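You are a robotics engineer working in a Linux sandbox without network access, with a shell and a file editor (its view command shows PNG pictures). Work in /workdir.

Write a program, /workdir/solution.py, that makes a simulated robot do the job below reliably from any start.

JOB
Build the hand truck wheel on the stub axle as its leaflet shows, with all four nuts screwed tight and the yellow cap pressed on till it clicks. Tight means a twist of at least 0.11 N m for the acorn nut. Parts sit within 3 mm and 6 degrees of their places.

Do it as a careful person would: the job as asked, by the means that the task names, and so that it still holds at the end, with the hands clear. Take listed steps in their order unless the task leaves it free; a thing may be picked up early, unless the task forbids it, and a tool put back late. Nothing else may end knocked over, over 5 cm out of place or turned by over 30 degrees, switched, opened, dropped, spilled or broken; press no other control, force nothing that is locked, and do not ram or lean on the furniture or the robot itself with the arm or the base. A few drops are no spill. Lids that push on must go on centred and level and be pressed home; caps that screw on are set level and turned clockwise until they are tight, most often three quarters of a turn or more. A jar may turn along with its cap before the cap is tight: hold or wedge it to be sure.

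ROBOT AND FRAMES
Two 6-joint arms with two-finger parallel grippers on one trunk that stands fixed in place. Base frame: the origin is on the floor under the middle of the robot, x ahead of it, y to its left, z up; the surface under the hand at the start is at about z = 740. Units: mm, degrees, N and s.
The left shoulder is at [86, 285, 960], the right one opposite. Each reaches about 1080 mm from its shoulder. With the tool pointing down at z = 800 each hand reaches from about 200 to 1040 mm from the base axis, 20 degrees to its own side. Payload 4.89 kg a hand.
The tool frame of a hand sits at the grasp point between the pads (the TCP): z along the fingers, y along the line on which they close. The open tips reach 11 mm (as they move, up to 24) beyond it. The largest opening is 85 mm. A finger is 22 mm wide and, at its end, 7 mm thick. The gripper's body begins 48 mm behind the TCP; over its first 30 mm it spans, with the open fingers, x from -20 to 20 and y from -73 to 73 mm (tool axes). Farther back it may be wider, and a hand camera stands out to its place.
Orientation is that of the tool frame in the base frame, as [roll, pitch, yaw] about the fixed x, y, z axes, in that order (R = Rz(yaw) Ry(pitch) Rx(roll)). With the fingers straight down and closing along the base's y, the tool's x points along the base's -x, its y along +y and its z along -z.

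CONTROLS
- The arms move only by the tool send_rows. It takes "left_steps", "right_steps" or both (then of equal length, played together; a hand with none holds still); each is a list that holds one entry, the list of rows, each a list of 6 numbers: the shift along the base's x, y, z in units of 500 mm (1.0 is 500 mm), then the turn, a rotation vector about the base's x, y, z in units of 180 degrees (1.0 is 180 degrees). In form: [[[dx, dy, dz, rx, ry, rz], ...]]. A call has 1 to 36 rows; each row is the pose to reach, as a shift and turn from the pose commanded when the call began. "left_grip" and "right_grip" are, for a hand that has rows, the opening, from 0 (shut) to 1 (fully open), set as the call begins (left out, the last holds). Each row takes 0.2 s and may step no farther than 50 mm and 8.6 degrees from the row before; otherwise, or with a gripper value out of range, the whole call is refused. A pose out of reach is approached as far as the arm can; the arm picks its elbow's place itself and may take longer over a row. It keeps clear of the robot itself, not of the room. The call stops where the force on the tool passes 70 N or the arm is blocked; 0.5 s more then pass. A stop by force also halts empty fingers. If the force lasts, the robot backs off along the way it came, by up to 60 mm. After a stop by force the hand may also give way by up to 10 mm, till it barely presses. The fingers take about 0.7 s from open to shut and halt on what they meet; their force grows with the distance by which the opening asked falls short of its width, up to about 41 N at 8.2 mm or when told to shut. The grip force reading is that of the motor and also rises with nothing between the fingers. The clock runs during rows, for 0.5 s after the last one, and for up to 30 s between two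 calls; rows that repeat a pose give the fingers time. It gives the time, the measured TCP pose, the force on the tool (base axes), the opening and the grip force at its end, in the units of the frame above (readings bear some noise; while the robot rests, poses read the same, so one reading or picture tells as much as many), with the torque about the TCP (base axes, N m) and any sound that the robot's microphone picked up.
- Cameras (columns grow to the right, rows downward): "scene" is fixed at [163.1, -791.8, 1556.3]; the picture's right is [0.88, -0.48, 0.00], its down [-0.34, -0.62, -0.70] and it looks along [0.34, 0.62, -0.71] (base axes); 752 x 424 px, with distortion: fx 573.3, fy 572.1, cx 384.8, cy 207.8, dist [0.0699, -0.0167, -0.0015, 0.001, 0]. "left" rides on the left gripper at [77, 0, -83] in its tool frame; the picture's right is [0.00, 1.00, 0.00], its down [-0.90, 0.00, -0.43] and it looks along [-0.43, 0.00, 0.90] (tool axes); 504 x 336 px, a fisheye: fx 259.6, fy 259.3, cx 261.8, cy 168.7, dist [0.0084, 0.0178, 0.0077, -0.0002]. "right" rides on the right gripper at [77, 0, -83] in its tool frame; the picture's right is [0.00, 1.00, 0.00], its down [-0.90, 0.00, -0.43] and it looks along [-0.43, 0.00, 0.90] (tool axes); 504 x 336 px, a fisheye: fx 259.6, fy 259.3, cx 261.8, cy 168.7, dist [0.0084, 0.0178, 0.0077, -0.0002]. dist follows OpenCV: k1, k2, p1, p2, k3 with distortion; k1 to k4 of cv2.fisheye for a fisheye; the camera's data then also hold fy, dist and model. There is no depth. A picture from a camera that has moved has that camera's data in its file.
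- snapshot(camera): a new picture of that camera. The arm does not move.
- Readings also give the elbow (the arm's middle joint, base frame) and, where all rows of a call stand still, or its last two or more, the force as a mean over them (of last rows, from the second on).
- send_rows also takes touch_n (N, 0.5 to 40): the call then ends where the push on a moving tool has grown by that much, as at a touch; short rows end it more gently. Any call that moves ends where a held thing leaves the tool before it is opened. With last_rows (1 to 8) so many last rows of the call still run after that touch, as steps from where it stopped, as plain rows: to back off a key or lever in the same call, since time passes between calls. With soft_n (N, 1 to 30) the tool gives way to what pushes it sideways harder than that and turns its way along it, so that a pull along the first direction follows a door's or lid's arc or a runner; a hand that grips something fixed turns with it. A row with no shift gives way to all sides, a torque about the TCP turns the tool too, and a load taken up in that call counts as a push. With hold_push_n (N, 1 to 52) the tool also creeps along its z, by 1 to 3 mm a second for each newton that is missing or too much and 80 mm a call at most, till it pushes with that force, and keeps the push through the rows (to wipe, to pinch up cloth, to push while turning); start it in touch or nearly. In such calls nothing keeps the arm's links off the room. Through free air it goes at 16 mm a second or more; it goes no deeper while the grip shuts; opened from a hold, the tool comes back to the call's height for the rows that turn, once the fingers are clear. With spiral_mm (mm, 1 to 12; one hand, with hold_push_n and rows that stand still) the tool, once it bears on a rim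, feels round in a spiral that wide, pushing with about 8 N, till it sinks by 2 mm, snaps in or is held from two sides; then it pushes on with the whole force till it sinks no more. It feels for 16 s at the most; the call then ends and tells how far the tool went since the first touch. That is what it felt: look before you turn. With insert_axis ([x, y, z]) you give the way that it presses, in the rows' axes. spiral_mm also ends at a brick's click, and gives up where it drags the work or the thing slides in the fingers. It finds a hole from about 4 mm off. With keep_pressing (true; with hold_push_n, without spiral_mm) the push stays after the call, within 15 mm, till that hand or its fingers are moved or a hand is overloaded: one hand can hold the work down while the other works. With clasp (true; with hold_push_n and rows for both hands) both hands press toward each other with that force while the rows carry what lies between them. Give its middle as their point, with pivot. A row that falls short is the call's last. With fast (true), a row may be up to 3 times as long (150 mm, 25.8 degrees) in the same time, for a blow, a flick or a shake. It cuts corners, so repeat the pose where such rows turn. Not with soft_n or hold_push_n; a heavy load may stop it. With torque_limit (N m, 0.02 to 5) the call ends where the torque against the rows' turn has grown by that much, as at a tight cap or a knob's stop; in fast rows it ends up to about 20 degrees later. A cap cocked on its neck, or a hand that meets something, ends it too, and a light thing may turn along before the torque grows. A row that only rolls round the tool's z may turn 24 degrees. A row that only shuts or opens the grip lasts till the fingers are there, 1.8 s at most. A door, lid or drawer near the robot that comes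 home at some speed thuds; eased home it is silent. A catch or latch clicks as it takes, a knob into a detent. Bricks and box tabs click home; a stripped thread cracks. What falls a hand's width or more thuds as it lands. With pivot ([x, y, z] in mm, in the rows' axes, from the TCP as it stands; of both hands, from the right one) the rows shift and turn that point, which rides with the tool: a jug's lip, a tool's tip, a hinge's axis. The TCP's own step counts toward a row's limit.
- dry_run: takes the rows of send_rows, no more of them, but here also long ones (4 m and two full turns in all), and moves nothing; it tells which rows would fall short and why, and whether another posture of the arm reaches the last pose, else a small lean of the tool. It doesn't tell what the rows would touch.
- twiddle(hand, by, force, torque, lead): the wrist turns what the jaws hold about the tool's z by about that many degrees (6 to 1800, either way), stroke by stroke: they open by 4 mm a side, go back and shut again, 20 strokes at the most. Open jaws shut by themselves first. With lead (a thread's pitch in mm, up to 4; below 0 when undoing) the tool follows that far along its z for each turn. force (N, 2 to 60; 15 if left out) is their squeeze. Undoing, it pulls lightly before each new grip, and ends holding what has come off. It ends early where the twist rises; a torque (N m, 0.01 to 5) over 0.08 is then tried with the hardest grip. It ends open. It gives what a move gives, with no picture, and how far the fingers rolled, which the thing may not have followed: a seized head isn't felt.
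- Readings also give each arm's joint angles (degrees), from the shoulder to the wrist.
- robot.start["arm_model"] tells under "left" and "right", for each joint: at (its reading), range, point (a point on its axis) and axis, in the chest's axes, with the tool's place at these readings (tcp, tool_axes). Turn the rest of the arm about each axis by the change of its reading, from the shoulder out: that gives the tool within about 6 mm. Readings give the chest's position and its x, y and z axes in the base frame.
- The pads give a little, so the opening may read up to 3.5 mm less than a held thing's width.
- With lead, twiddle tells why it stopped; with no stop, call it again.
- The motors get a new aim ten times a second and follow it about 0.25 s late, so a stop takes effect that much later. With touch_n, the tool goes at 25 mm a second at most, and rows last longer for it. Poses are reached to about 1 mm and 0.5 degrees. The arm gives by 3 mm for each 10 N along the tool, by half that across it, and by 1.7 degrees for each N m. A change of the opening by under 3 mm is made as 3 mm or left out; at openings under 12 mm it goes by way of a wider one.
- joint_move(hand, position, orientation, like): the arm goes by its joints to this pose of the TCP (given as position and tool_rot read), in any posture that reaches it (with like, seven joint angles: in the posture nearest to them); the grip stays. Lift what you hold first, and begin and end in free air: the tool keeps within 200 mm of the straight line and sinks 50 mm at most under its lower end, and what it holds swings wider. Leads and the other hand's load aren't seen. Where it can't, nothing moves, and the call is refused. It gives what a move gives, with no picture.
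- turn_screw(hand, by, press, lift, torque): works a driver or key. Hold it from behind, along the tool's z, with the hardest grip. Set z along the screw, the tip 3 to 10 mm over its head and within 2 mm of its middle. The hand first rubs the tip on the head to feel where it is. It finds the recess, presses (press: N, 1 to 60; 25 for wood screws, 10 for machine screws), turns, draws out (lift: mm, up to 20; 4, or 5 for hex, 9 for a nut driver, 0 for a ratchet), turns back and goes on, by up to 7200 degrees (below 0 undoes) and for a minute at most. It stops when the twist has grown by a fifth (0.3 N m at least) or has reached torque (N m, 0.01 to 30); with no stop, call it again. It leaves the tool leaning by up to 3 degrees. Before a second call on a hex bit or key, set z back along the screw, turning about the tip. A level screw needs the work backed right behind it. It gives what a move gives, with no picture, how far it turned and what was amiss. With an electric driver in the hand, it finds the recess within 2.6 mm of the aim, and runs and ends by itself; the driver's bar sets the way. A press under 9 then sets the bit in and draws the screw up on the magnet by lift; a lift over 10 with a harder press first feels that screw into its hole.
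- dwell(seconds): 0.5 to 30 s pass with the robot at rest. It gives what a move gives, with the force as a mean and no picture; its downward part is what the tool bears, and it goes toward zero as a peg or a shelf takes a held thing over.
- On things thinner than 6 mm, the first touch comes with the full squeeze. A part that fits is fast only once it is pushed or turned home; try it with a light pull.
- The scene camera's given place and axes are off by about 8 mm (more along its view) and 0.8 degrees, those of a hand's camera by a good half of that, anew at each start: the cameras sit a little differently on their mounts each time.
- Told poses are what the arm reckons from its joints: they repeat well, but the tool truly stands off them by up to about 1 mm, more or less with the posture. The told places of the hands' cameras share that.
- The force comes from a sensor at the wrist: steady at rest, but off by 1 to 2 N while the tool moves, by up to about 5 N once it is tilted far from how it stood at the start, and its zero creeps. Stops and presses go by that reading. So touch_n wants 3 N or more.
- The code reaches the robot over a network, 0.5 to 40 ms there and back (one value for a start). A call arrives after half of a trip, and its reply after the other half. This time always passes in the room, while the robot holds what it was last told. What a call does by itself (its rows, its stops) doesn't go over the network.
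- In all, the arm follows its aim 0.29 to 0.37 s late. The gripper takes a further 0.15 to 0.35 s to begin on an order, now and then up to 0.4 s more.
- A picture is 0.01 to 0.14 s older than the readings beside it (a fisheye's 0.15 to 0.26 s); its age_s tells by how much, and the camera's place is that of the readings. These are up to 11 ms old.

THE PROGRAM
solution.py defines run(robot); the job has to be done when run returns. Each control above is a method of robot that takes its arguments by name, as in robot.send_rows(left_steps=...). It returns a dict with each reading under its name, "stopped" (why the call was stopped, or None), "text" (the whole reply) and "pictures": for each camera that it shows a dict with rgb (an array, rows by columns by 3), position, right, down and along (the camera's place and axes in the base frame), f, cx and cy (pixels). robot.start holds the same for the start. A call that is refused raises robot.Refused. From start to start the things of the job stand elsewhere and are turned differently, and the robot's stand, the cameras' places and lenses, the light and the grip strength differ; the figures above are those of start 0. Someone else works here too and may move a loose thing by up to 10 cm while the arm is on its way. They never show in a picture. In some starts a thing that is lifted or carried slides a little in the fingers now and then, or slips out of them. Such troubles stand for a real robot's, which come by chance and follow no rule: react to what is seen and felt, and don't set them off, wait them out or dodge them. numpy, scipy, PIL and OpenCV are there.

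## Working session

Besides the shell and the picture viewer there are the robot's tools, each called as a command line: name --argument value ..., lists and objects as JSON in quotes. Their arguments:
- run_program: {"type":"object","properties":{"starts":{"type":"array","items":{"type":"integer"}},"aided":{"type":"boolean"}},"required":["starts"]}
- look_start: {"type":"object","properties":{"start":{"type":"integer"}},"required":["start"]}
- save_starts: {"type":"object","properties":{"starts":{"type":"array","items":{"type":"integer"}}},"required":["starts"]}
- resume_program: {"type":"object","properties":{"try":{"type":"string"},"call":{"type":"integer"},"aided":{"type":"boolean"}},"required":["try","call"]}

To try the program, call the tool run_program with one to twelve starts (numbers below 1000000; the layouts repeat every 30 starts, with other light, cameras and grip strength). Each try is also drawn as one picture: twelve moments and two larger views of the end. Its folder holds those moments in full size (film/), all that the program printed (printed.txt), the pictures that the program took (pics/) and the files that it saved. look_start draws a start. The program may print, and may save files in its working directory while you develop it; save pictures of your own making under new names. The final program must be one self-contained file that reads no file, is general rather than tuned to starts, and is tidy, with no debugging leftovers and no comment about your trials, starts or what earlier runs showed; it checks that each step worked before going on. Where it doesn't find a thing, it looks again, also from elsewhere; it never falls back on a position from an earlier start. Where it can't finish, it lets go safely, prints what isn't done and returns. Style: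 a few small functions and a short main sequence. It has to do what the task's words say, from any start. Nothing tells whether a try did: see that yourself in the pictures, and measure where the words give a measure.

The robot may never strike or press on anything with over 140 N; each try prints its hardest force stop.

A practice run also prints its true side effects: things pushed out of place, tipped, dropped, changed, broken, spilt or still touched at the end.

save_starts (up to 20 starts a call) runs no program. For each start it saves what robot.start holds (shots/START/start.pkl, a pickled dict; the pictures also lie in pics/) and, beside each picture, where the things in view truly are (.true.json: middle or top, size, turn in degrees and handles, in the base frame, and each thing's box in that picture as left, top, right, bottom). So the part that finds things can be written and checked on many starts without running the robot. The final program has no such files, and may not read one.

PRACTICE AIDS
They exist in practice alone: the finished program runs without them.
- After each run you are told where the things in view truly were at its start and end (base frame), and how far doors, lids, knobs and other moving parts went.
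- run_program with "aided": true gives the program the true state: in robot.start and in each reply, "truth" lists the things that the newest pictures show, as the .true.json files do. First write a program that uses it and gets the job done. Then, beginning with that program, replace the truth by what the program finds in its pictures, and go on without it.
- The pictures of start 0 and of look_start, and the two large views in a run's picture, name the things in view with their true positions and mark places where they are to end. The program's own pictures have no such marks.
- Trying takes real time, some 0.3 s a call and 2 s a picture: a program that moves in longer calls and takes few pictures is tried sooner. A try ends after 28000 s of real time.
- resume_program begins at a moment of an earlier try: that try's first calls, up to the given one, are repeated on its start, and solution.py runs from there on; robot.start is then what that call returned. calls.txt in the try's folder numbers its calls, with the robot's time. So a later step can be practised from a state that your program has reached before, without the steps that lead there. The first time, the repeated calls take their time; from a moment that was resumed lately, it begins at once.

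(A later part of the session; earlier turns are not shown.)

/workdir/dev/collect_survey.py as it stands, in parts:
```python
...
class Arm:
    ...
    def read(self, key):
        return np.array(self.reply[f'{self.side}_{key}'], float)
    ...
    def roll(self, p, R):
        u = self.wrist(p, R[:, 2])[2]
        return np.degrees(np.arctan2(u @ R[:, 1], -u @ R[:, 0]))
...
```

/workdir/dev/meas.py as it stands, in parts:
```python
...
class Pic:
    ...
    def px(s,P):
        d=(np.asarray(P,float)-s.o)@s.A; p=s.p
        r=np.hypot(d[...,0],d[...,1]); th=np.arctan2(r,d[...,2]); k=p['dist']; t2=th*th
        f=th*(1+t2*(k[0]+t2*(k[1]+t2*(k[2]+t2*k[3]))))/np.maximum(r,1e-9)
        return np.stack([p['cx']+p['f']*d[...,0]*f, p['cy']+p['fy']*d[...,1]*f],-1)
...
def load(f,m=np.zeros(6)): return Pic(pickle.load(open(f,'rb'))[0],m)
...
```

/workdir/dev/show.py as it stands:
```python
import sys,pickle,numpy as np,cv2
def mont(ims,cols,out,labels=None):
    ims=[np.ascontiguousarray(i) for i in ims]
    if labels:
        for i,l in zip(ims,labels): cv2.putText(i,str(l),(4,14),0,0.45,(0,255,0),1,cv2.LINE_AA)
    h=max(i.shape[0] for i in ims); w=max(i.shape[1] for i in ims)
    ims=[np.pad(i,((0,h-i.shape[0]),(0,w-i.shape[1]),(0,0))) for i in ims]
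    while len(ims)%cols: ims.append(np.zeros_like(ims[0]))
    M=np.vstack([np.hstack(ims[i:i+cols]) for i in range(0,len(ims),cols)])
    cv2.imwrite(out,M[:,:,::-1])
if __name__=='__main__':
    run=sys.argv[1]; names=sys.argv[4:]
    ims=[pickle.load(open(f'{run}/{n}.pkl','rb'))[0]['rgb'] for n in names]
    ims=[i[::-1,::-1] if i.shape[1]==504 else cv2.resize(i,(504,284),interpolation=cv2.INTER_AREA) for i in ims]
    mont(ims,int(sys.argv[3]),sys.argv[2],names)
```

```bash
cd /workdir; grep -A4 -E "^(hub3|sleeve4|cap13) shut" runs/013_start11/log.txt | cut -c1-330; grep -A4 -E "^(bearing2) shut" runs/013_start4/log.txt | cut -c1-330;  grep -A4 -E "^(sleeve4) shut" runs/013_start3/log.txt | cut -c1-330; grep -A4 -E "^(sleeve4) shut" runs/013_start12/log.txt | cut -c1-330; python3 dev/show.py runs/013_start11 out/a.png 3 hub3_b hub3_h0 hub3_h1 sleeve4_b sleeve4_h0 sleeve4_h1 bearing5_a bearing5_h1 cap13_h1
```

```text
hub3 shut      t118 p[ 506.7 -300.1  799.3] F[-2.5  0.   6.5] T[0.3  0.34 0.07] gap 40.8 gf 41.4  
   REL h0 [-0.27  0.15 32.8 ] 122.0 0 gap 40.8
hub3 over      t122 p[ 598.4 -142.5  900. ] F[0.2 0.3 0.1] T[0.   0.02 0.  ] gap 29.9 gf 1.7 stopped in row 5 (right hand): the held thing left the tool; the commanded pose is now the measured one 
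   REL h1 [231.81 -58.08 116.9 ] 77.0 156 gap 29.9
hub3 back      t124 p[ 507.  -300.5  810.8] F[0.3 0.7 0.2] T[-0.08  0.06  0.01] gap 0.0 gf 30.4  
sleeve4 shut   t141 p[ 826.3 -484.1  777.5] F[-0.1  0.4 -0.3] T[-0.03 -0.01  0.01] gap 22.4 gf 41.6  
   REL h0 [ 1.04 -0.44 25.2 ] -32.0 0 gap 22.4
sleeve4 over   t145 p[ 615.1 -167.4  900.2] F[ 0.1  0.2 -0.3] T[0.   0.03 0.  ] gap 0.0 gf 25.3 stopped in row 10 (right hand): the held thing left the tool; the commanded pose is now the measured one {'heard': 'thud'}
   REL h1 [-60.9  -72.87 150.06] -61.0 90 gap 0.0
sleeve4 back   t149 p[ 825.8 -483.7  789.9] F[-0.4  0.5  0.4] T[-0.05 -0.06  0.01] gap 0.0 gf 25.6  
--
cap13 shut     t264 p[ 883.7 -487.9  766.7] F[-0.1  0.3  0.2] T[-0.04  0.    0.  ] gap 29.6 gf 41.5  
   REL h0 [-0.45 -0.15 15.6 ] 140.0 0 gap 29.6
cap13 over     t268 p[ 598.  -142.9  899.9] F[0.1 0.2 0. ] T[-0.02  0.02  0.  ] gap 29.6 gf 41.7  
   REL h1 [-0.   -0.16 15.9 ] 140.0 0 gap 29.6
cap13 back     t272 p[ 885.4 -488.3  785.8] F[-0.2  0.4  1.8] T[-0.05  0.03  0.01] gap 0.0 gf 30.4 stopped in row 3 (right hand): the held thing left the tool; the commanded pose is now the measured one {'heard': 'thud'}
bearing2 shut  t96 p[ 729.3 -294.   766.2] F[-0.5  1.3  1.2] T[-0.17 -0.11  0.  ] gap 34.3 gf 26.3  
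   REL h0 [-0.84 -0.17 20.8 ] 157.0 0 gap 34.3
bearing2 over  t100 p[ 604.9 -197.5  900.4] F[-0.5  1.2 -0.1] T[-0.15 -0.09  0.02] gap 34.3 gf 27.0  
   REL h1 [-1.1   0.43 20.4 ] 157.0 0 gap 34.3
bearing2 back  t102 p[ 729.9 -292.9  778.4] F[-0.4  0.6  0.7] T[-0.08 -0.07  0.01] gap 0.0 gf 21.9  
sleeve4 shut   t151 p[ 603.2 -326.2  777.7] F[-0.1 -0.3  0.6] T[ 0.07 -0.01  0.03] gap 22.4 gf 25.7  
   REL h0 [ 0.51  0.36 25.8 ] -102.0 0 gap 22.4
sleeve4 over   t155 p[ 560.1 -152.1  900. ] F[-0.4 -0.2 -0.4] T[ 0.05 -0.06  0.02] gap 0.0 gf 14.2  
   REL h1 [ -72.49 -191.89  149.21] -139.0 90 gap 0.0
sleeve4 back   t158 p[ 602.7 -326.2  790.1] F[ 0.2 -0.4  0.4] T[0.05 0.02 0.02] gap 0.0 gf 14.0  
sleeve4 shut   t141 p[ 312.9 -347.   799.5] F[0.  0.  0.5] T[0.   0.02 0.03] gap 0.0 gf 20.9  
   REL h0 [ 0.1   0.23 72.7 ] 2.0 0 gap 0.0
sleeve4 over   t146 p[ 561.1 -202.3  899.6] F[-0.1 -0.4  0.4] T[0.03 0.   0.01] gap 0.0 gf 20.8  
   REL h1 [ 247.59 -146.08  147.09] 2.0 0 gap 0.0
sleeve4 back   t149 p[ 313.5 -346.7  802.2] F[ 0.5 -0.2  0.5] T[0.02 0.08 0.03] gap 0.0 gf 21.8  {'right hand out of reach, approached as far as the arm can': "row 3 (row 3: the arm would meet the robot's body; short by 12.0 mm and 0.0 degrees)"}
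```

View /workdir/out/a.png

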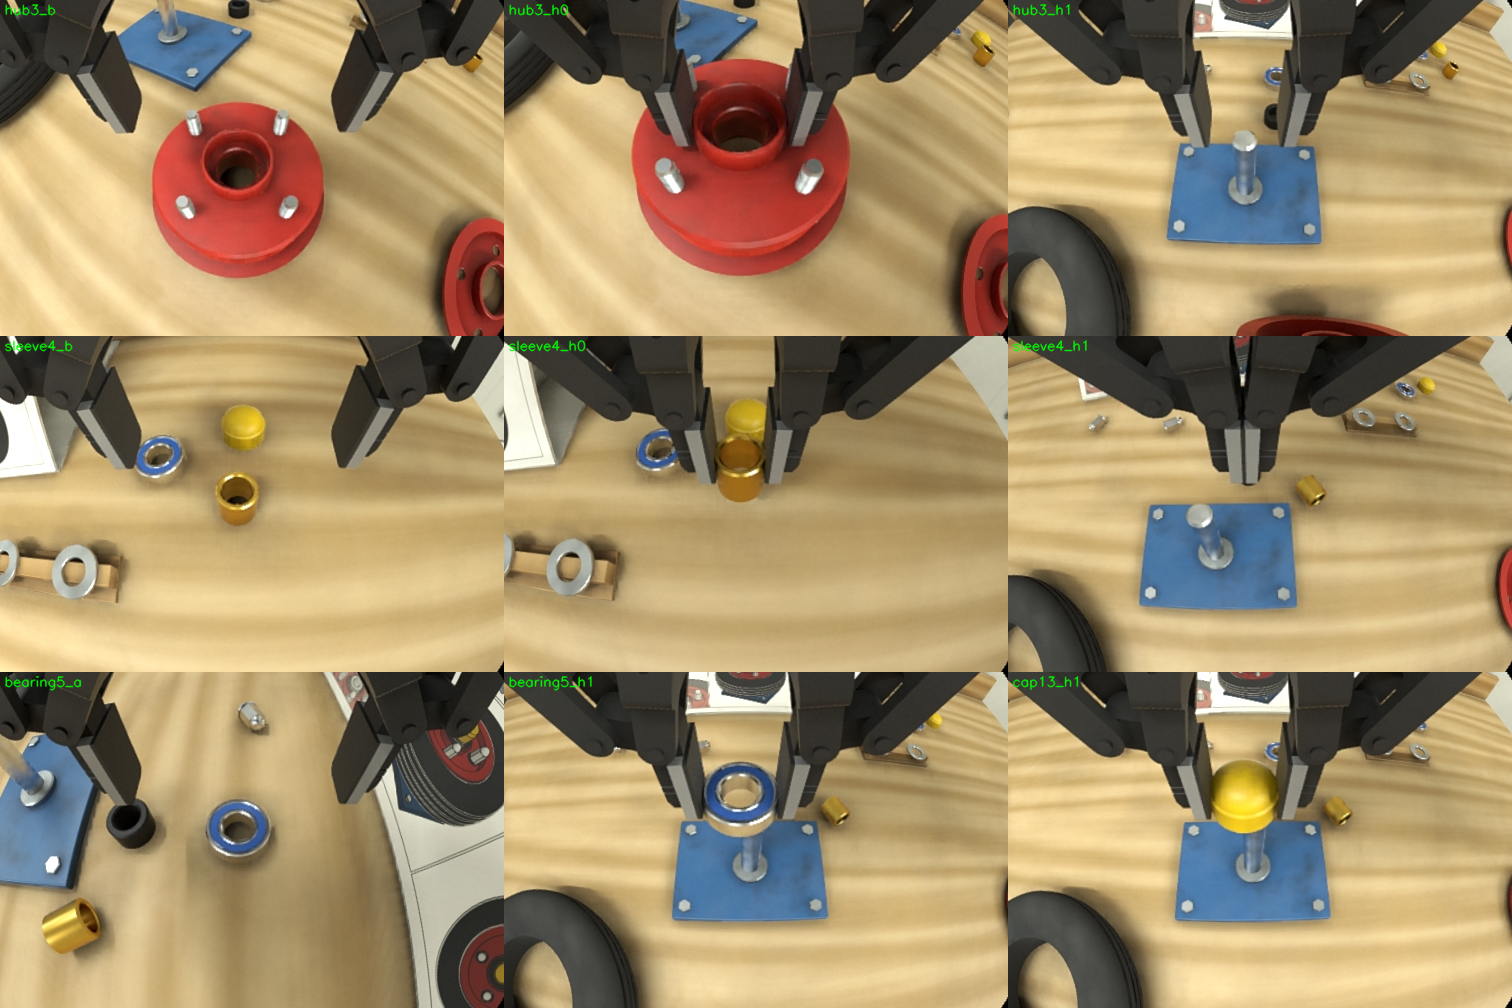

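```bash
cd /workdir
cat > dev/crop.py <<'E'
import sys; sys.path.insert(0,'dev')
from meas import *; from show import mont
import glob
ims=[];labs=[]
for f in sorted(glob.glob('runs/013_start*/nut*_a.pkl'))[:40]:
    p,r=pickle.load(open(f,'rb')); P=Pic(p)
    c=np.array(p['position'])+150*np.array(p['along'])
    t=min([t for t in r['truth'] if 'nut' in t['name']],key=lambda t:np.linalg.norm(t['centre']-c))
    q=P.px(t['centre']); k=3; A=np.array([[k,0,95-k*q[0]],[0,k,95-k*q[1]]])
    ims.append(cv2.warpAffine(p['rgb'],A,(190,190),flags=cv2.INTER_CUBIC)[::-1,::-1]); labs.append(f.split('start')[1][:-6])
mont(ims,8,'out/a.png',labs)
E
python3 dev/crop.py; grep -A4 -E "^(bearing2) shut" runs/013_start13/log.txt | cut -c1-330; ls runs/013_start24 | grep washer; python3 dev/show.py runs/013_start24 out/b.png 2 $(ls runs/013_start24 | grep 'washer.*_[ab]' | sed 's/.pkl//')
```

```text
bearing2 shut  t101 p[ 315.  -345.1  795.3] F[-0.5  0.2 -0.2] T[-0.03 -0.06 -0.01] gap 0.0 gf 30.9  
   REL h0 [19.23  1.27 75.67] -67.0 0 gap 0.0
bearing2 over  t105 p[ 560.3 -146.8  899.9] F[-1.3 -0.3 -0.3] T[ 0.04 -0.18  0.  ] gap 0.0 gf 30.4  
   REL h1 [ 263.14 -197.11  156.97] -67.0 0 gap 0.0
bearing2 back  t109 p[ 295.9 -344.3  825.3] F[-0.8  0.  -0.2] T[ 0.   -0.11  0.01] gap 0.0 gf 30.5  {'right hand out of reach, approached as far as the arm can': "row 2 (row 2: the arm would meet the robot's body; short by 6.0 mm and 0.0 degrees)"}
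washer1_a.pkl
washer1_b.pkl
washer1_h0.pkl
washer1_h1.pkl
washer8_a.pkl
washer8_b.pkl
```

View /workdir/out/a.png

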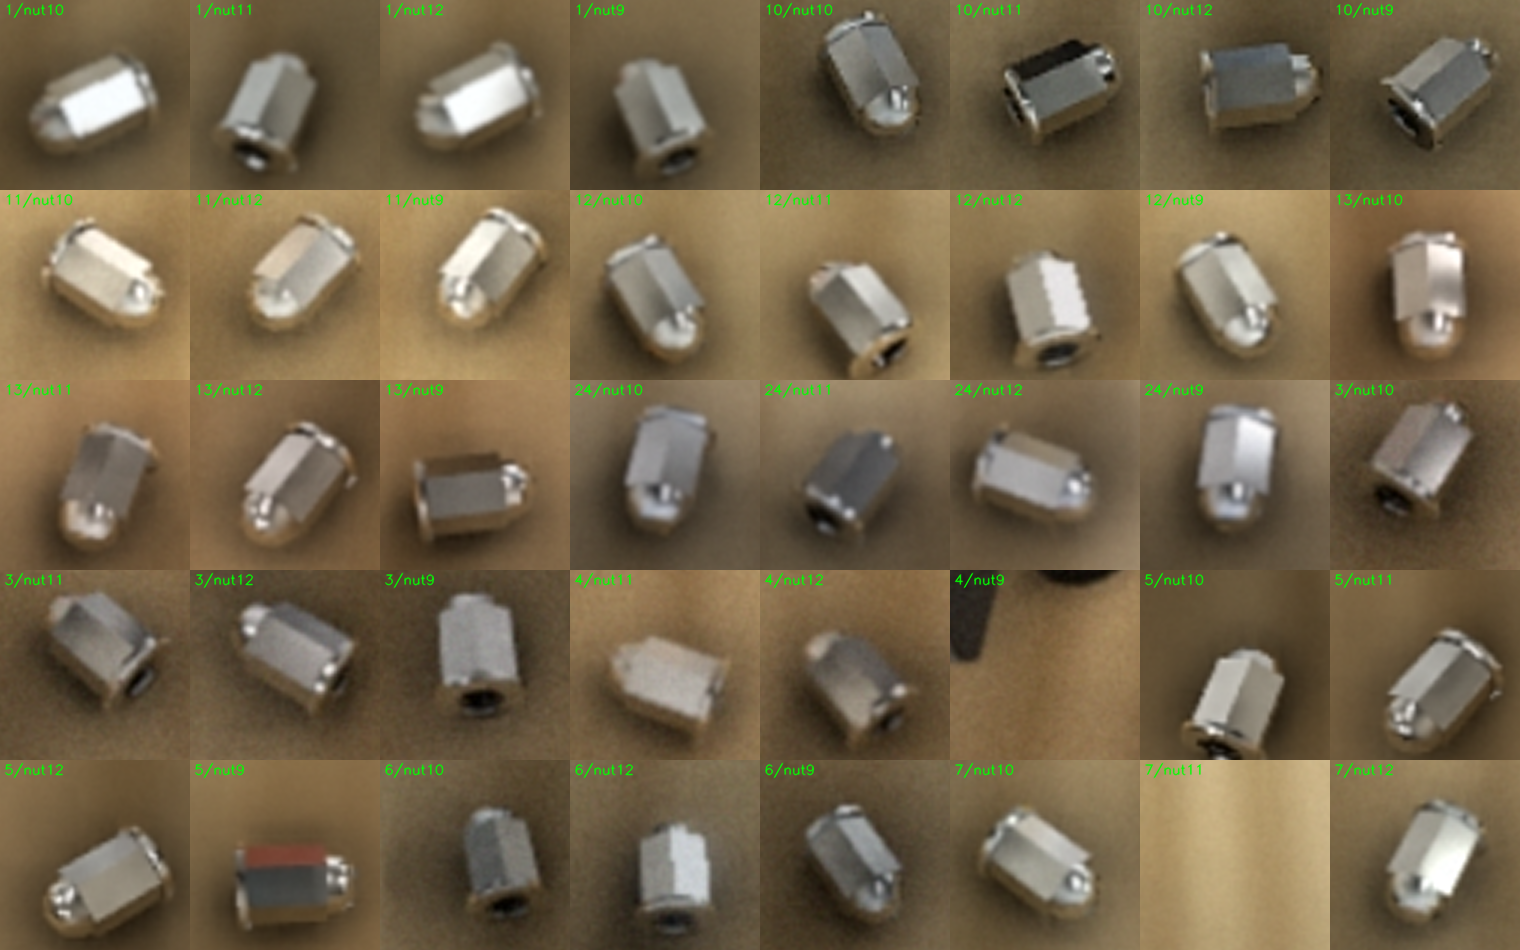

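View /workdir/out/b.png

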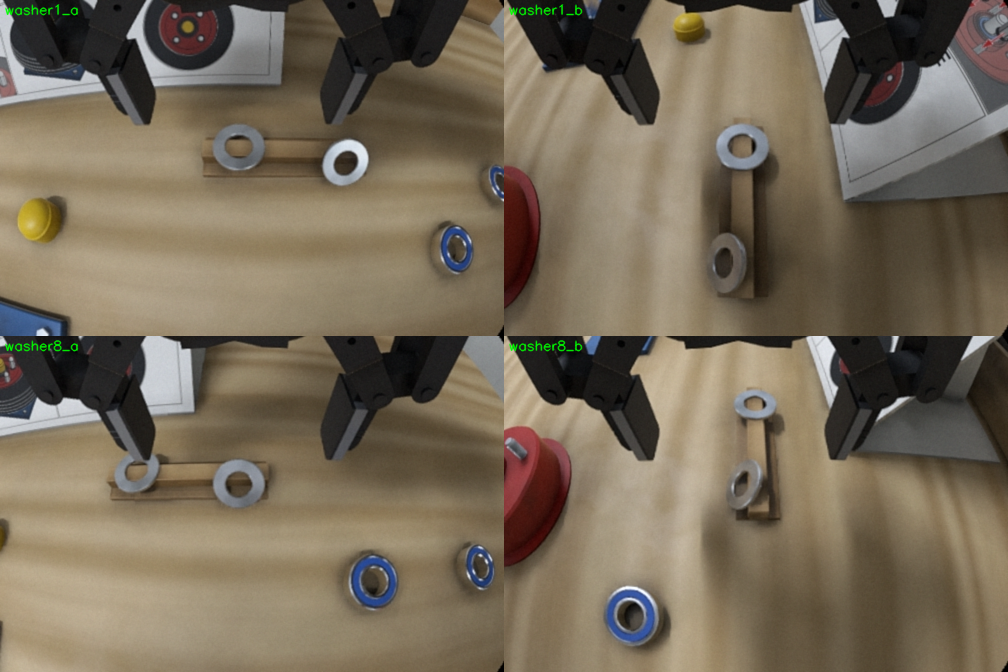

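```bash
cd /workdir; python3 - <<'E'
import sys; sys.path.insert(0,'dev')
from show import mont
import pickle,glob
ims=[];labs=[]
for s in (13,24,5):
    for f in sorted(glob.glob(f'runs/013_start{s}/sv_*.pkl'))[:6]:
        ims.append(pickle.load(open(f,'rb'))[0]['rgb'][::-1,::-1]); labs.append(f[9:-4])
mont(ims[:12],3,'out/a.png',labs)
E
```

```text
(no output)
```

View /workdir/out/a.png

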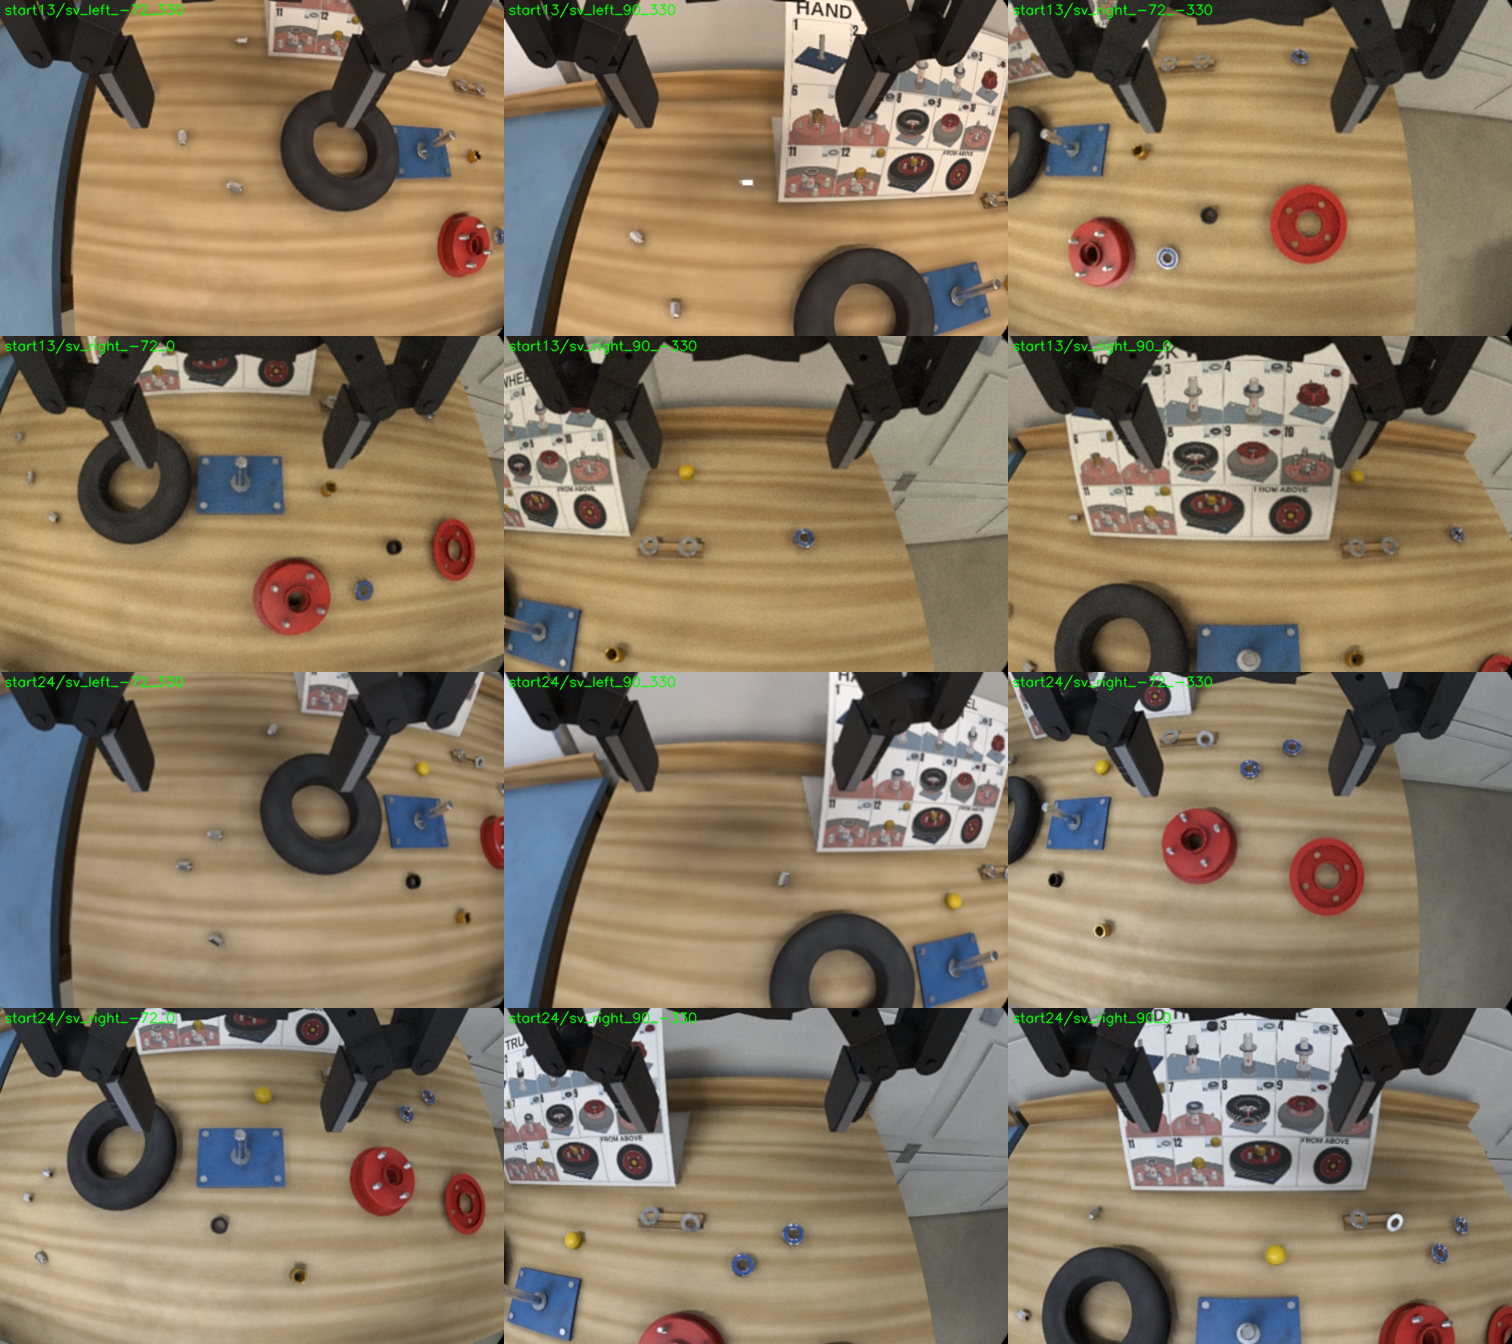

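```bash
mkdir -p /workdir/src; cd /workdir; cat > src/a_base.py <<'E'
"""Builds the hand truck wheel on its stub axle, in the leaflet's order.

Lengths are mm, angles degrees. A pose is a point and a rotation matrix; a part's point is the
middle of its foot and its z is its axis.
"""
from dataclasses import dataclass
from itertools import product

import cv2
import numpy as np
from scipy.spatial.transform import Rotation

X, Y, Z = np.eye(3)
TABLE = 740.


class Trouble(Exception):
    """A step did not work."""


def unit(v):
    return v / (np.linalg.norm(v, axis=-1, keepdims=True) + 1e-12)


def turn(axis, degrees=1.):
    return Rotation.from_rotvec(np.multiply(axis, degrees), degrees=True).as_matrix()


def turn_between(start, end):
    return Rotation.from_matrix(end @ start.T).as_rotvec(degrees=True)


def heading(v):
    return np.degrees(np.arctan2(v[1], v[0]))


def tilt(R):
    return np.degrees(np.arccos(np.clip(R[2, 2], -1, 1)))


def down(yaw=0., lean=0.):
    """Tool pointing down with its camera behind, the tips leaning forward, turned by yaw."""
    return turn(Z, yaw) @ turn(Y, 180 - lean)


def tip_reach(gap):
    return np.interp(gap, [15, 25, 35, 50, 70, 85], [24.1, 23.9, 23.2, 20.8, 16.2, 10.8])

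E
cat > src/b_shapes.py <<'E'

# ---------------------------------------------------------------- the parts' shapes

class Lathe:
    """A body turned from a profile of (radius, height) corners, as a mesh of edges."""

    def __init__(self, profile, sides=36, at=(0, 0, 0), stretch=1.):
        self.profile, self.at = np.array(profile, float), np.array(at, float)
        r, z = self.profile.T[:, :, None]
        angle = (np.arange(sides) + .5) * 2 * np.pi / sides
        grid = np.stack([r * np.cos(angle), r * np.sin(angle) * stretch, z + 0 * angle], -1) + at
        around, along = np.roll(grid, -1, 1) - grid, np.diff(grid, axis=0)
        faces = unit(np.cross(around[:-1] + around[1:], along))
        ring_faces = np.concatenate([faces[:1], faces, faces[-1:]])
        edges = [(grid, around, ring_faces[:-1], ring_faces[1:]),
                 (grid[:-1], along, np.roll(faces, 1, 1), faces)]
        start, run, left, right = (np.concatenate([a.reshape(-1, 3) for a in both])
                                   for both in zip(*edges))
        pieces = np.ceil(np.linalg.norm(run, axis=1) / (2 + r.max() / 10)).astype(int)
        edge = np.repeat(np.arange(len(run)), pieces)
        share = np.concatenate([(np.arange(n) + .5) / n for n in pieces if n])
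        self.points = start[edge] + share[:, None] * run[edge]
        self.runs, self.faces = run[edge] / pieces[edge, None], np.stack([left[edge], right[edge]])
        self.sharp = (left * right).sum(1)[edge] < .75
        self.section = cv2.fillPoly(np.zeros((440, 440), np.uint8), [np.int32(self.profile * 4)], 1)
        self.section = cv2.erode(self.section, np.ones((3, 3))) * (sides > 4)

    def contour(self, eye):
        """Points and runs of the creases and outlines that face the eye."""
        front = ((eye - self.points) * self.faces).sum(2) > 0
        shown = (front[0] != front[1]) | (front[0] & self.sharp)
        return self.points[shown], self.runs[shown]

    def holds(self, points):
        x, y, z = np.moveaxis(points - self.at, -1, 0) * 4
        return self.section[np.clip(z, -1, 439).astype(int), np.minimum(np.hypot(x, y), 439).astype(int)] > 0


def tube(inner, outer, height):
    return Lathe([(inner, 0), (outer, 0), (outer, height), (inner, height), (inner, 0)])


def arc(r, z, wide, high, degrees):
    return [(r + wide * np.cos(a), z + high * np.sin(a)) for a in np.radians(degrees)]


def contour(bodies, eye):
    """What the eye sees of several bodies' contours, in their own frame."""
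    points, runs = map(np.concatenate, zip(*(body.contour(eye) for body in bodies)))
    rays = points + unit(eye - points) * np.geomspace(1.5, 60, 10)[:, None, None]
    seen = ~np.any([body.holds(rays).any(0) for body in bodies], 0)
    return points[seen], runs[seen]


STUDS = [turn(Z, a) @ X * 38 for a in (45, 135, 225, 315)]
SHAPES = {
    'stand': [Lathe([(0, 0), (70.7, 0), (70.7, 7.5), (0, 7.5)], 4, stretch=1.4),
              Lathe([(15, 7.5), (15, 13), (7.7, 13)]), Lathe([(0, 14), (7.7, 14), (7.7, 95), (6, 98), (0, 98)])],
    'collar': [tube(8.25, 13, 15.5)],
    'washer': [tube(8.25, 16, 3)],
    'bearing': [tube(8.25, 17.5, 11)],
    'sleeve': [tube(8.25, 11.7, 23.5)],
    'cap': [Lathe([(0, 15), (8, 15), (8, 0), (15.2, 0), *arc(0, 12.5, 15.2, 9.5, range(0, 91, 15))])],
    'nut': [Lathe([(4, 8), (4, 0), (8.5, 0), (8.5, 1.5), (6, 1.5)], 18),
            Lathe([(0, 1.5), (7.5, 1.5), (7.5, 16.5), (0, 16.5)], 6),
            Lathe(arc(0, 17, 6, 6, range(0, 91, 30)), 12)],
    'hub': [Lathe([(18, 0), (62.5, 0), (62.5, 2), (52.5, 2), (52.5, 33), (50, 35), (20, 35), (20, 46), (18, 46), (18, 0)], 48),
            *(Lathe([(0, 35), (4, 35), (4, 52), (0, 52)], 12, at) for at in STUDS)],
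    'rim': [Lathe([(21.5, 0), (50, 0), (62.3, 8), (62.3, 10), (50.2, 10), (50, 2), (24, 2), (24, 11), (21.5, 11), (21.5, 0)], 48),
            *(Lathe([(6, 2), (4.7, 2), (4.7, 0)], 12, at) for at in STUDS)],
    'tire': [Lathe(arc(76.5, 26, 23.5, 26, range(0, 361, 20)), 48)],
}

E
cat > src/c_view.py <<'E'

# ---------------------------------------------------------------- seeing

class View:
    """A hand camera's picture. The mount is that camera's shift and turn from its told place."""

    def __init__(self, picture, mount):
        self.picture, self.mount = picture, mount
        self.rgb = cv2.GaussianBlur(picture['rgb'].astype(np.float32) / 255, (0, 0), .6)
        self.lab = cv2.cvtColor(self.rgb, cv2.COLOR_RGB2Lab)
        self.told = np.column_stack([picture[axis] for axis in ('right', 'down', 'along')])
        self.clear = np.ones(self.rgb.shape[:2], np.float32)

    def camera(self):
        return self.picture['position'] + self.told @ self.mount[:3], self.told @ turn(self.mount[3:])

    def pixels(self, points):
        eye, axes = self.camera()
        lens, ray = self.picture, (points - eye) @ axes
        off = np.hypot(ray[..., :1], ray[..., 1:2]) + 1e-9
        angle = np.arctan2(off, ray[..., 2:])
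        bent = angle * np.polyval([*lens['dist'][::-1], 1], angle ** 2)
        return ray[..., :2] * bent / off * [lens['f'], lens['fy']] + [lens['cx'], lens['cy']]

    def edges(self, bodies, foot, R, offsets):
        """For each contour point: its weight, the edge strength at the offsets across it, and how
        far it moves that way as the part shifts and turns and as the camera shifts and turns."""
        eye, axes = self.camera()
        points, runs = contour(bodies, (eye - foot) @ R)
        points = points @ R.T + foot
        at = self.pixels(points)
        slopes = self.pixels(points[:, None] + np.eye(3)) - at[:, None]
        run = np.einsum('ni,nij->nj', runs @ R.T, slopes)
        across = unit(run)[:, ::-1] * [1, -1]
        pull = np.einsum('nij,nj->ni', slopes, across)
        moves = np.hstack([pull, np.radians(np.cross(points - foot, pull)),
                           -pull @ axes, -np.radians(np.cross(points - eye, pull)) @ axes])
        line, half = at[:, None] + offsets[:, None] * across[:, None], max(.6, offsets[-1] / 10) * across[:, None]
        step = sample(self.lab, line + half) - sample(self.lab, line - half)
        weight = np.linalg.norm(run, axis=1) * (sample(self.clear, line[:, [0, -1]]).min(1) > .99)
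        return weight, np.linalg.norm(step, axis=2) ** .5, moves


def sample(image, pixels):
    return cv2.remap(image, pixels.astype(np.float32), None, cv2.INTER_LINEAR)


def climb(score, spread, rounds=4, count=300):
    """Cross-entropy search round zero for the highest score, from the given covariance."""
    best, random = np.zeros(len(spread)), np.random.default_rng(0)
    for _ in range(rounds):
        tries = random.multivariate_normal(best, spread, count, method='cholesky')
        elite = tries[np.argsort(score(tries))[-count // 12:]]
        best, spread = elite.mean(0), .8 * np.cov(elite.T) + .1 * spread
    return best


def fit(views, bodies, foot, R, freedom, spans=(10, 5, 3, 2)):
    """Moves the bodies until their contours lie on the views' edges, searching spans pixels wide.

    Each row of freedom is one likely error: a shift and turn of the part, then of the camera's
    mount. Returns the pose and how much the edges there stand out, in sum and on average."""
    freedom = np.pad(freedom, [(0, 0), (0, 12 - freedom.shape[1])])
    for span in spans:
        offsets = np.linspace(-span, span, 41)
        weight, strength, moves = map(np.concatenate, zip(*(v.edges(bodies, foot, R, offsets) for v in views)))
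        moves, share = moves @ freedom.T, weight / (weight.sum() + 1e-9)
        strength -= strength.mean(1, keepdims=True) * .5

        def score(tries):
            index = np.clip(tries @ moves.T * (20 / span) + 20.5, 0, 40).astype(int)
            return strength[np.arange(len(share)), index] @ share

        best = climb(score, np.linalg.inv(moves.T * share @ moves * len(freedom) * 6 / span ** 2 + np.eye(len(freedom))))
        step = best @ freedom
        foot, R = foot + step[:3], turn(step[3:6]) @ R
        views[0].mount += step[6:]
    mean = score(best[None])[0]
    return foot, R, mean * weight.sum(), mean

E
cat > dev/lib.py <<'E'
import glob,pickle,sys,time,re,os
for _f in sorted(glob.glob('/workdir/src/[a-y]_*.py')): exec(compile(open(_f).read(),_f,'exec'))
sys.path.insert(0,'/workdir/dev')
from show import mont
np.set_printoptions(suppress=True,precision=2,linewidth=200)
def ld(f): return pickle.load(open(f,'rb'))
def overlay(v,bodies,foot,R,size=300,half=None):
    eye,_=v.camera(); P,_=contour(bodies,(eye-foot)@R); q=v.pixels(P@R.T+foot)
    c=(q.min(0)+q.max(0))/2; h=half or np.abs(q-c).max()*1.3; k=size/2/h
    A=np.array([[k,0,size/2-k*c[0]],[0,k,size/2-k*c[1]]])
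    im=cv2.warpAffine(v.picture['rgb'],A,(size,size),flags=cv2.INTER_CUBIC)
    for w in q: cv2.circle(im,tuple(int(round(a)) for a in A@[*w,1]),1 if size>250 else 0,(0,255,0),-1)
    return im[::-1,::-1]
E
cat > dev/t_cal.py <<'E'
exec(open('/workdir/dev/lib.py').read())
out={}
runs=sorted(glob.glob('runs/01[23]_start*'))
ims=[]
for run in runs:
    tr=[t for t in ld(run+'/rcal3.pkl')[1]['truth']]
    for side in ('right','left'):
        fs=sorted(glob.glob(f'{run}/{side[0]}cal*.pkl'))
        m=np.zeros(6); views=[View(ld(f)[0],m) for f in fs]
        if side=='right':
            v=views[3]; Xg,Yg=np.meshgrid(np.arange(400,900.),np.arange(-450,150.)); im=sample(v.rgb,v.pixels(np.stack([Xg,Yg,0*Xg+748],-1)))
            M=(im[...,2]>im[...,0]*1.3)&(im[...,2]>.2); n,l,st,_=cv2.connectedComponentsWithStats(M.astype(np.uint8)); k=1+st[1:,4].argmax()
            (x,y),_,_=cv2.minAreaRect(np.argwhere(l==k)[:,::-1].astype(np.float32)); foot=np.array([x+400,y-450,740.]); R=np.eye(3); c0=foot
            F=np.diag([6,6,1,0,0,1,4,4,4,.5,.5,.5])
        else: F=np.diag([.5,.5,.5,0,0,.1,4,4,4,.5,.5,.5])
        F=F[F.any(1)]
        t=time.time(); foot,R,s,mean=fit(views,SHAPES['stand'],foot,R,F,(20,12,8,5,3,3,2,2)); 
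        print(run[5:],side,foot,foot-c0,round(heading(R[:,0]),2),m,round(mean,2),round(time.time()-t,2))
        out[run,side]=m; out[run,'axle',side]=foot
        if len(ims)<20: ims.append(overlay(views[1],SHAPES['stand'],foot,R))
pickle.dump(out,open('out/cal.pkl','wb')); mont(ims,5,'out/a.png')
E
python3 dev/t_cal.py
```

```text
012_start19 right [ 564.7  -149.48  739.7 ] [ 0.7   0.02 -0.3 ] -0.1 [ 0.9   2.34 -1.34 -0.12  0.01 -0.09] 1.96 0.19
012_start19 left [ 564.74 -149.42  738.86] [ 0.74  0.08 -1.14] -0.28 [ 1.89 -1.36 -4.47  0.04  0.49  0.35] 2.05 0.11
012_start2 right [ 715.81 -199.7   740.06] [-9.38  4.43  0.06] 0.21 [  2.2   -4.41 -13.36   0.42   0.49   0.25] 2.12 0.18
012_start2 left [ 714.93 -200.47  740.98] [-10.26   3.67   0.98] 0.17 [-1.74  4.23  0.07 -0.2   0.14 -0.54] 1.83 0.1
012_start27 right [565.51 -50.3  738.56] [ 2.01 -0.3  -1.44] 0.23 [-2.74  1.51 -8.85 -0.36  0.57 -0.27] 1.9 0.18
012_start27 left [564.52 -51.11 738.88] [ 1.02 -1.11 -1.12] 0.08 [-3.99 -2.8   3.82 -0.38  0.26 -0.4 ] 1.94 0.1
012_start8 right [564.82  -0.91 739.12] [-0.18  2.59 -0.88] -0.42 [ 2.63 -0.04  6.75  0.04 -0.05  0.2 ] 1.72 0.18
012_start8 left [563.85  -0.1  738.54] [-1.15  3.4  -1.46] -0.27 [ 3.29 -0.81 -5.87 -0.31  0.05  0.65] 1.75 0.09
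013_start1 right [615.43 -49.94 738.5 ] [ 1.93 -2.94 -1.5 ] 0.01 [-0.18  0.29  3.55 -0.12 -0.48  0.22] 1.82 0.17
013_start1 left [614.83 -49.59 738.66] [ 1.33 -2.59 -1.34] -0.37 [-0.36  0.73  1.41 -0.59 -0.21  0.19] 1.63 0.09
013_start10 right [666.65 -99.36 739.67] [-2.85 -1.36 -0.33] 0.22 [-0.81 -0.61  0.38 -0.2  -0.18 -0.04] 1.83 0.19
013_start10 left [ 665.85 -100.77  738.84] [-3.65 -2.77 -1.16] 0.38 [ 2.76 -0.68  2.73  0.2   0.78 -0.12] 1.95 0.09
013_start11 right [ 614.63 -150.19  741.11] [ 7.13 -2.19  1.11] -0.8 [-0.94  6.29 10.84 -0.68 -0.54  1.21] 1.98 0.19
013_start11 left [ 614.41 -150.15  736.62] [ 6.91 -2.15 -3.38] -0.31 [ 2.05 -2.17  0.52  0.17  0.28  0.14] 1.96 0.11
013_start12 right [ 564.2  -200.6   740.21] [ 1.7  -0.1   0.21] -0.3 [-1.11  1.97 -1.06 -0.12  0.18  0.37] 1.94 0.18
013_start12 left [ 563.37 -200.45  736.38] [ 0.87  0.05 -3.62] -0.01 [-0.55  1.41  3.52 -0.36 -0.36 -0.28] 1.89 0.09
013_start13 right [ 563.28 -150.58  739.54] [ 2.78 -2.58 -0.46] 0.37 [ 1.06  4.35 -8.22 -0.1  -0.78 -0.11] 1.68 0.18
013_start13 left [ 564.12 -151.48  740.28] [ 3.62 -3.48  0.28] 0.06 [-1.04  4.5   1.34 -0.12  0.28  0.29] 1.72 0.1
013_start24 right [ 565.63 -199.69  739.07] [-2.87 -2.19 -0.93] 0.1 [-1.47  0.44 -6.02  0.07 -0.13  0.24] 1.89 0.2
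013_start24 left [ 564.76 -200.31  735.92] [-3.74 -2.81 -4.08] 0.32 [-0.56 -2.17  2.86 -0.33 -0.03  0.03] 1.74 0.11
013_start3 right [ 565.7  -150.45  739.48] [ 7.2   0.05 -0.52] -0.24 [-1.8   6.75  1.08  0.41  0.26  0.5 ] 1.78 0.18
013_start3 left [ 564.74 -151.15  736.96] [ 6.24 -0.65 -3.04] -0.13 [ 1.17 -3.88 11.64 -0.   -0.31  0.17] 1.74 0.09
013_start4 right [ 615.52 -200.3   739.04] [ 5.52  0.2  -0.96] 0.19 [ 0.02  5.26  7.28 -0.06 -0.08 -0.34] 1.71 0.17
013_start4 left [ 614.89 -201.2   736.29] [ 4.89 -0.7  -3.71] 0.09 [-0.22  2.76  4.34 -0.21 -0.1  -0.76] 1.64 0.09
013_start5 right [ 565.15 -100.61  738.99] [ 1.65 -0.11 -1.01] 0.07 [-0.07  2.47  5.55  0.07 -0.14  0.04] 1.79 0.18
013_start5 left [ 563.92 -101.16  737.75] [ 0.42 -0.66 -2.25] 0.14 [1.64 6.39 5.73 0.07 0.27 0.11] 1.81 0.11
013_start6 right [ 615.43 -149.26  742.57] [-7.57 -1.76  2.57] 0.58 [-0.67 -2.79  5.63  0.14 -0.43 -0.24] 1.53 0.19
013_start6 left [ 615.49 -150.48  735.37] [-7.51 -2.98 -4.63] 0.9 [-0.88 -0.7  -3.17 -0.26  0.77 -1.02] 1.49 0.11
013_start7 right [ 614.75 -149.03  739.46] [-1.25  0.97 -0.54] 0.63 [-1.75  1.42  6.72 -0.39  0.54 -0.46] 1.8 0.2
013_start7 left [ 615.21 -151.14  736.77] [-0.79 -1.14 -3.23] 0.67 [-1.83  1.87  1.66 -0.16  0.57 -0.45] 1.79 0.11
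013_start9 right [ 714.5  -100.39  741.26] [-8.5   5.11  1.26] 0.21 [ 2.69 -4.68 -4.54 -0.26  0.57  0.04] 2.02 0.18
013_start9 left [ 714.48 -102.19  735.22] [-8.52  3.31 -4.78] 0.44 [-1.64 -4.51 -6.98  0.02  0.11 -0.62] 2.01 0.1
```

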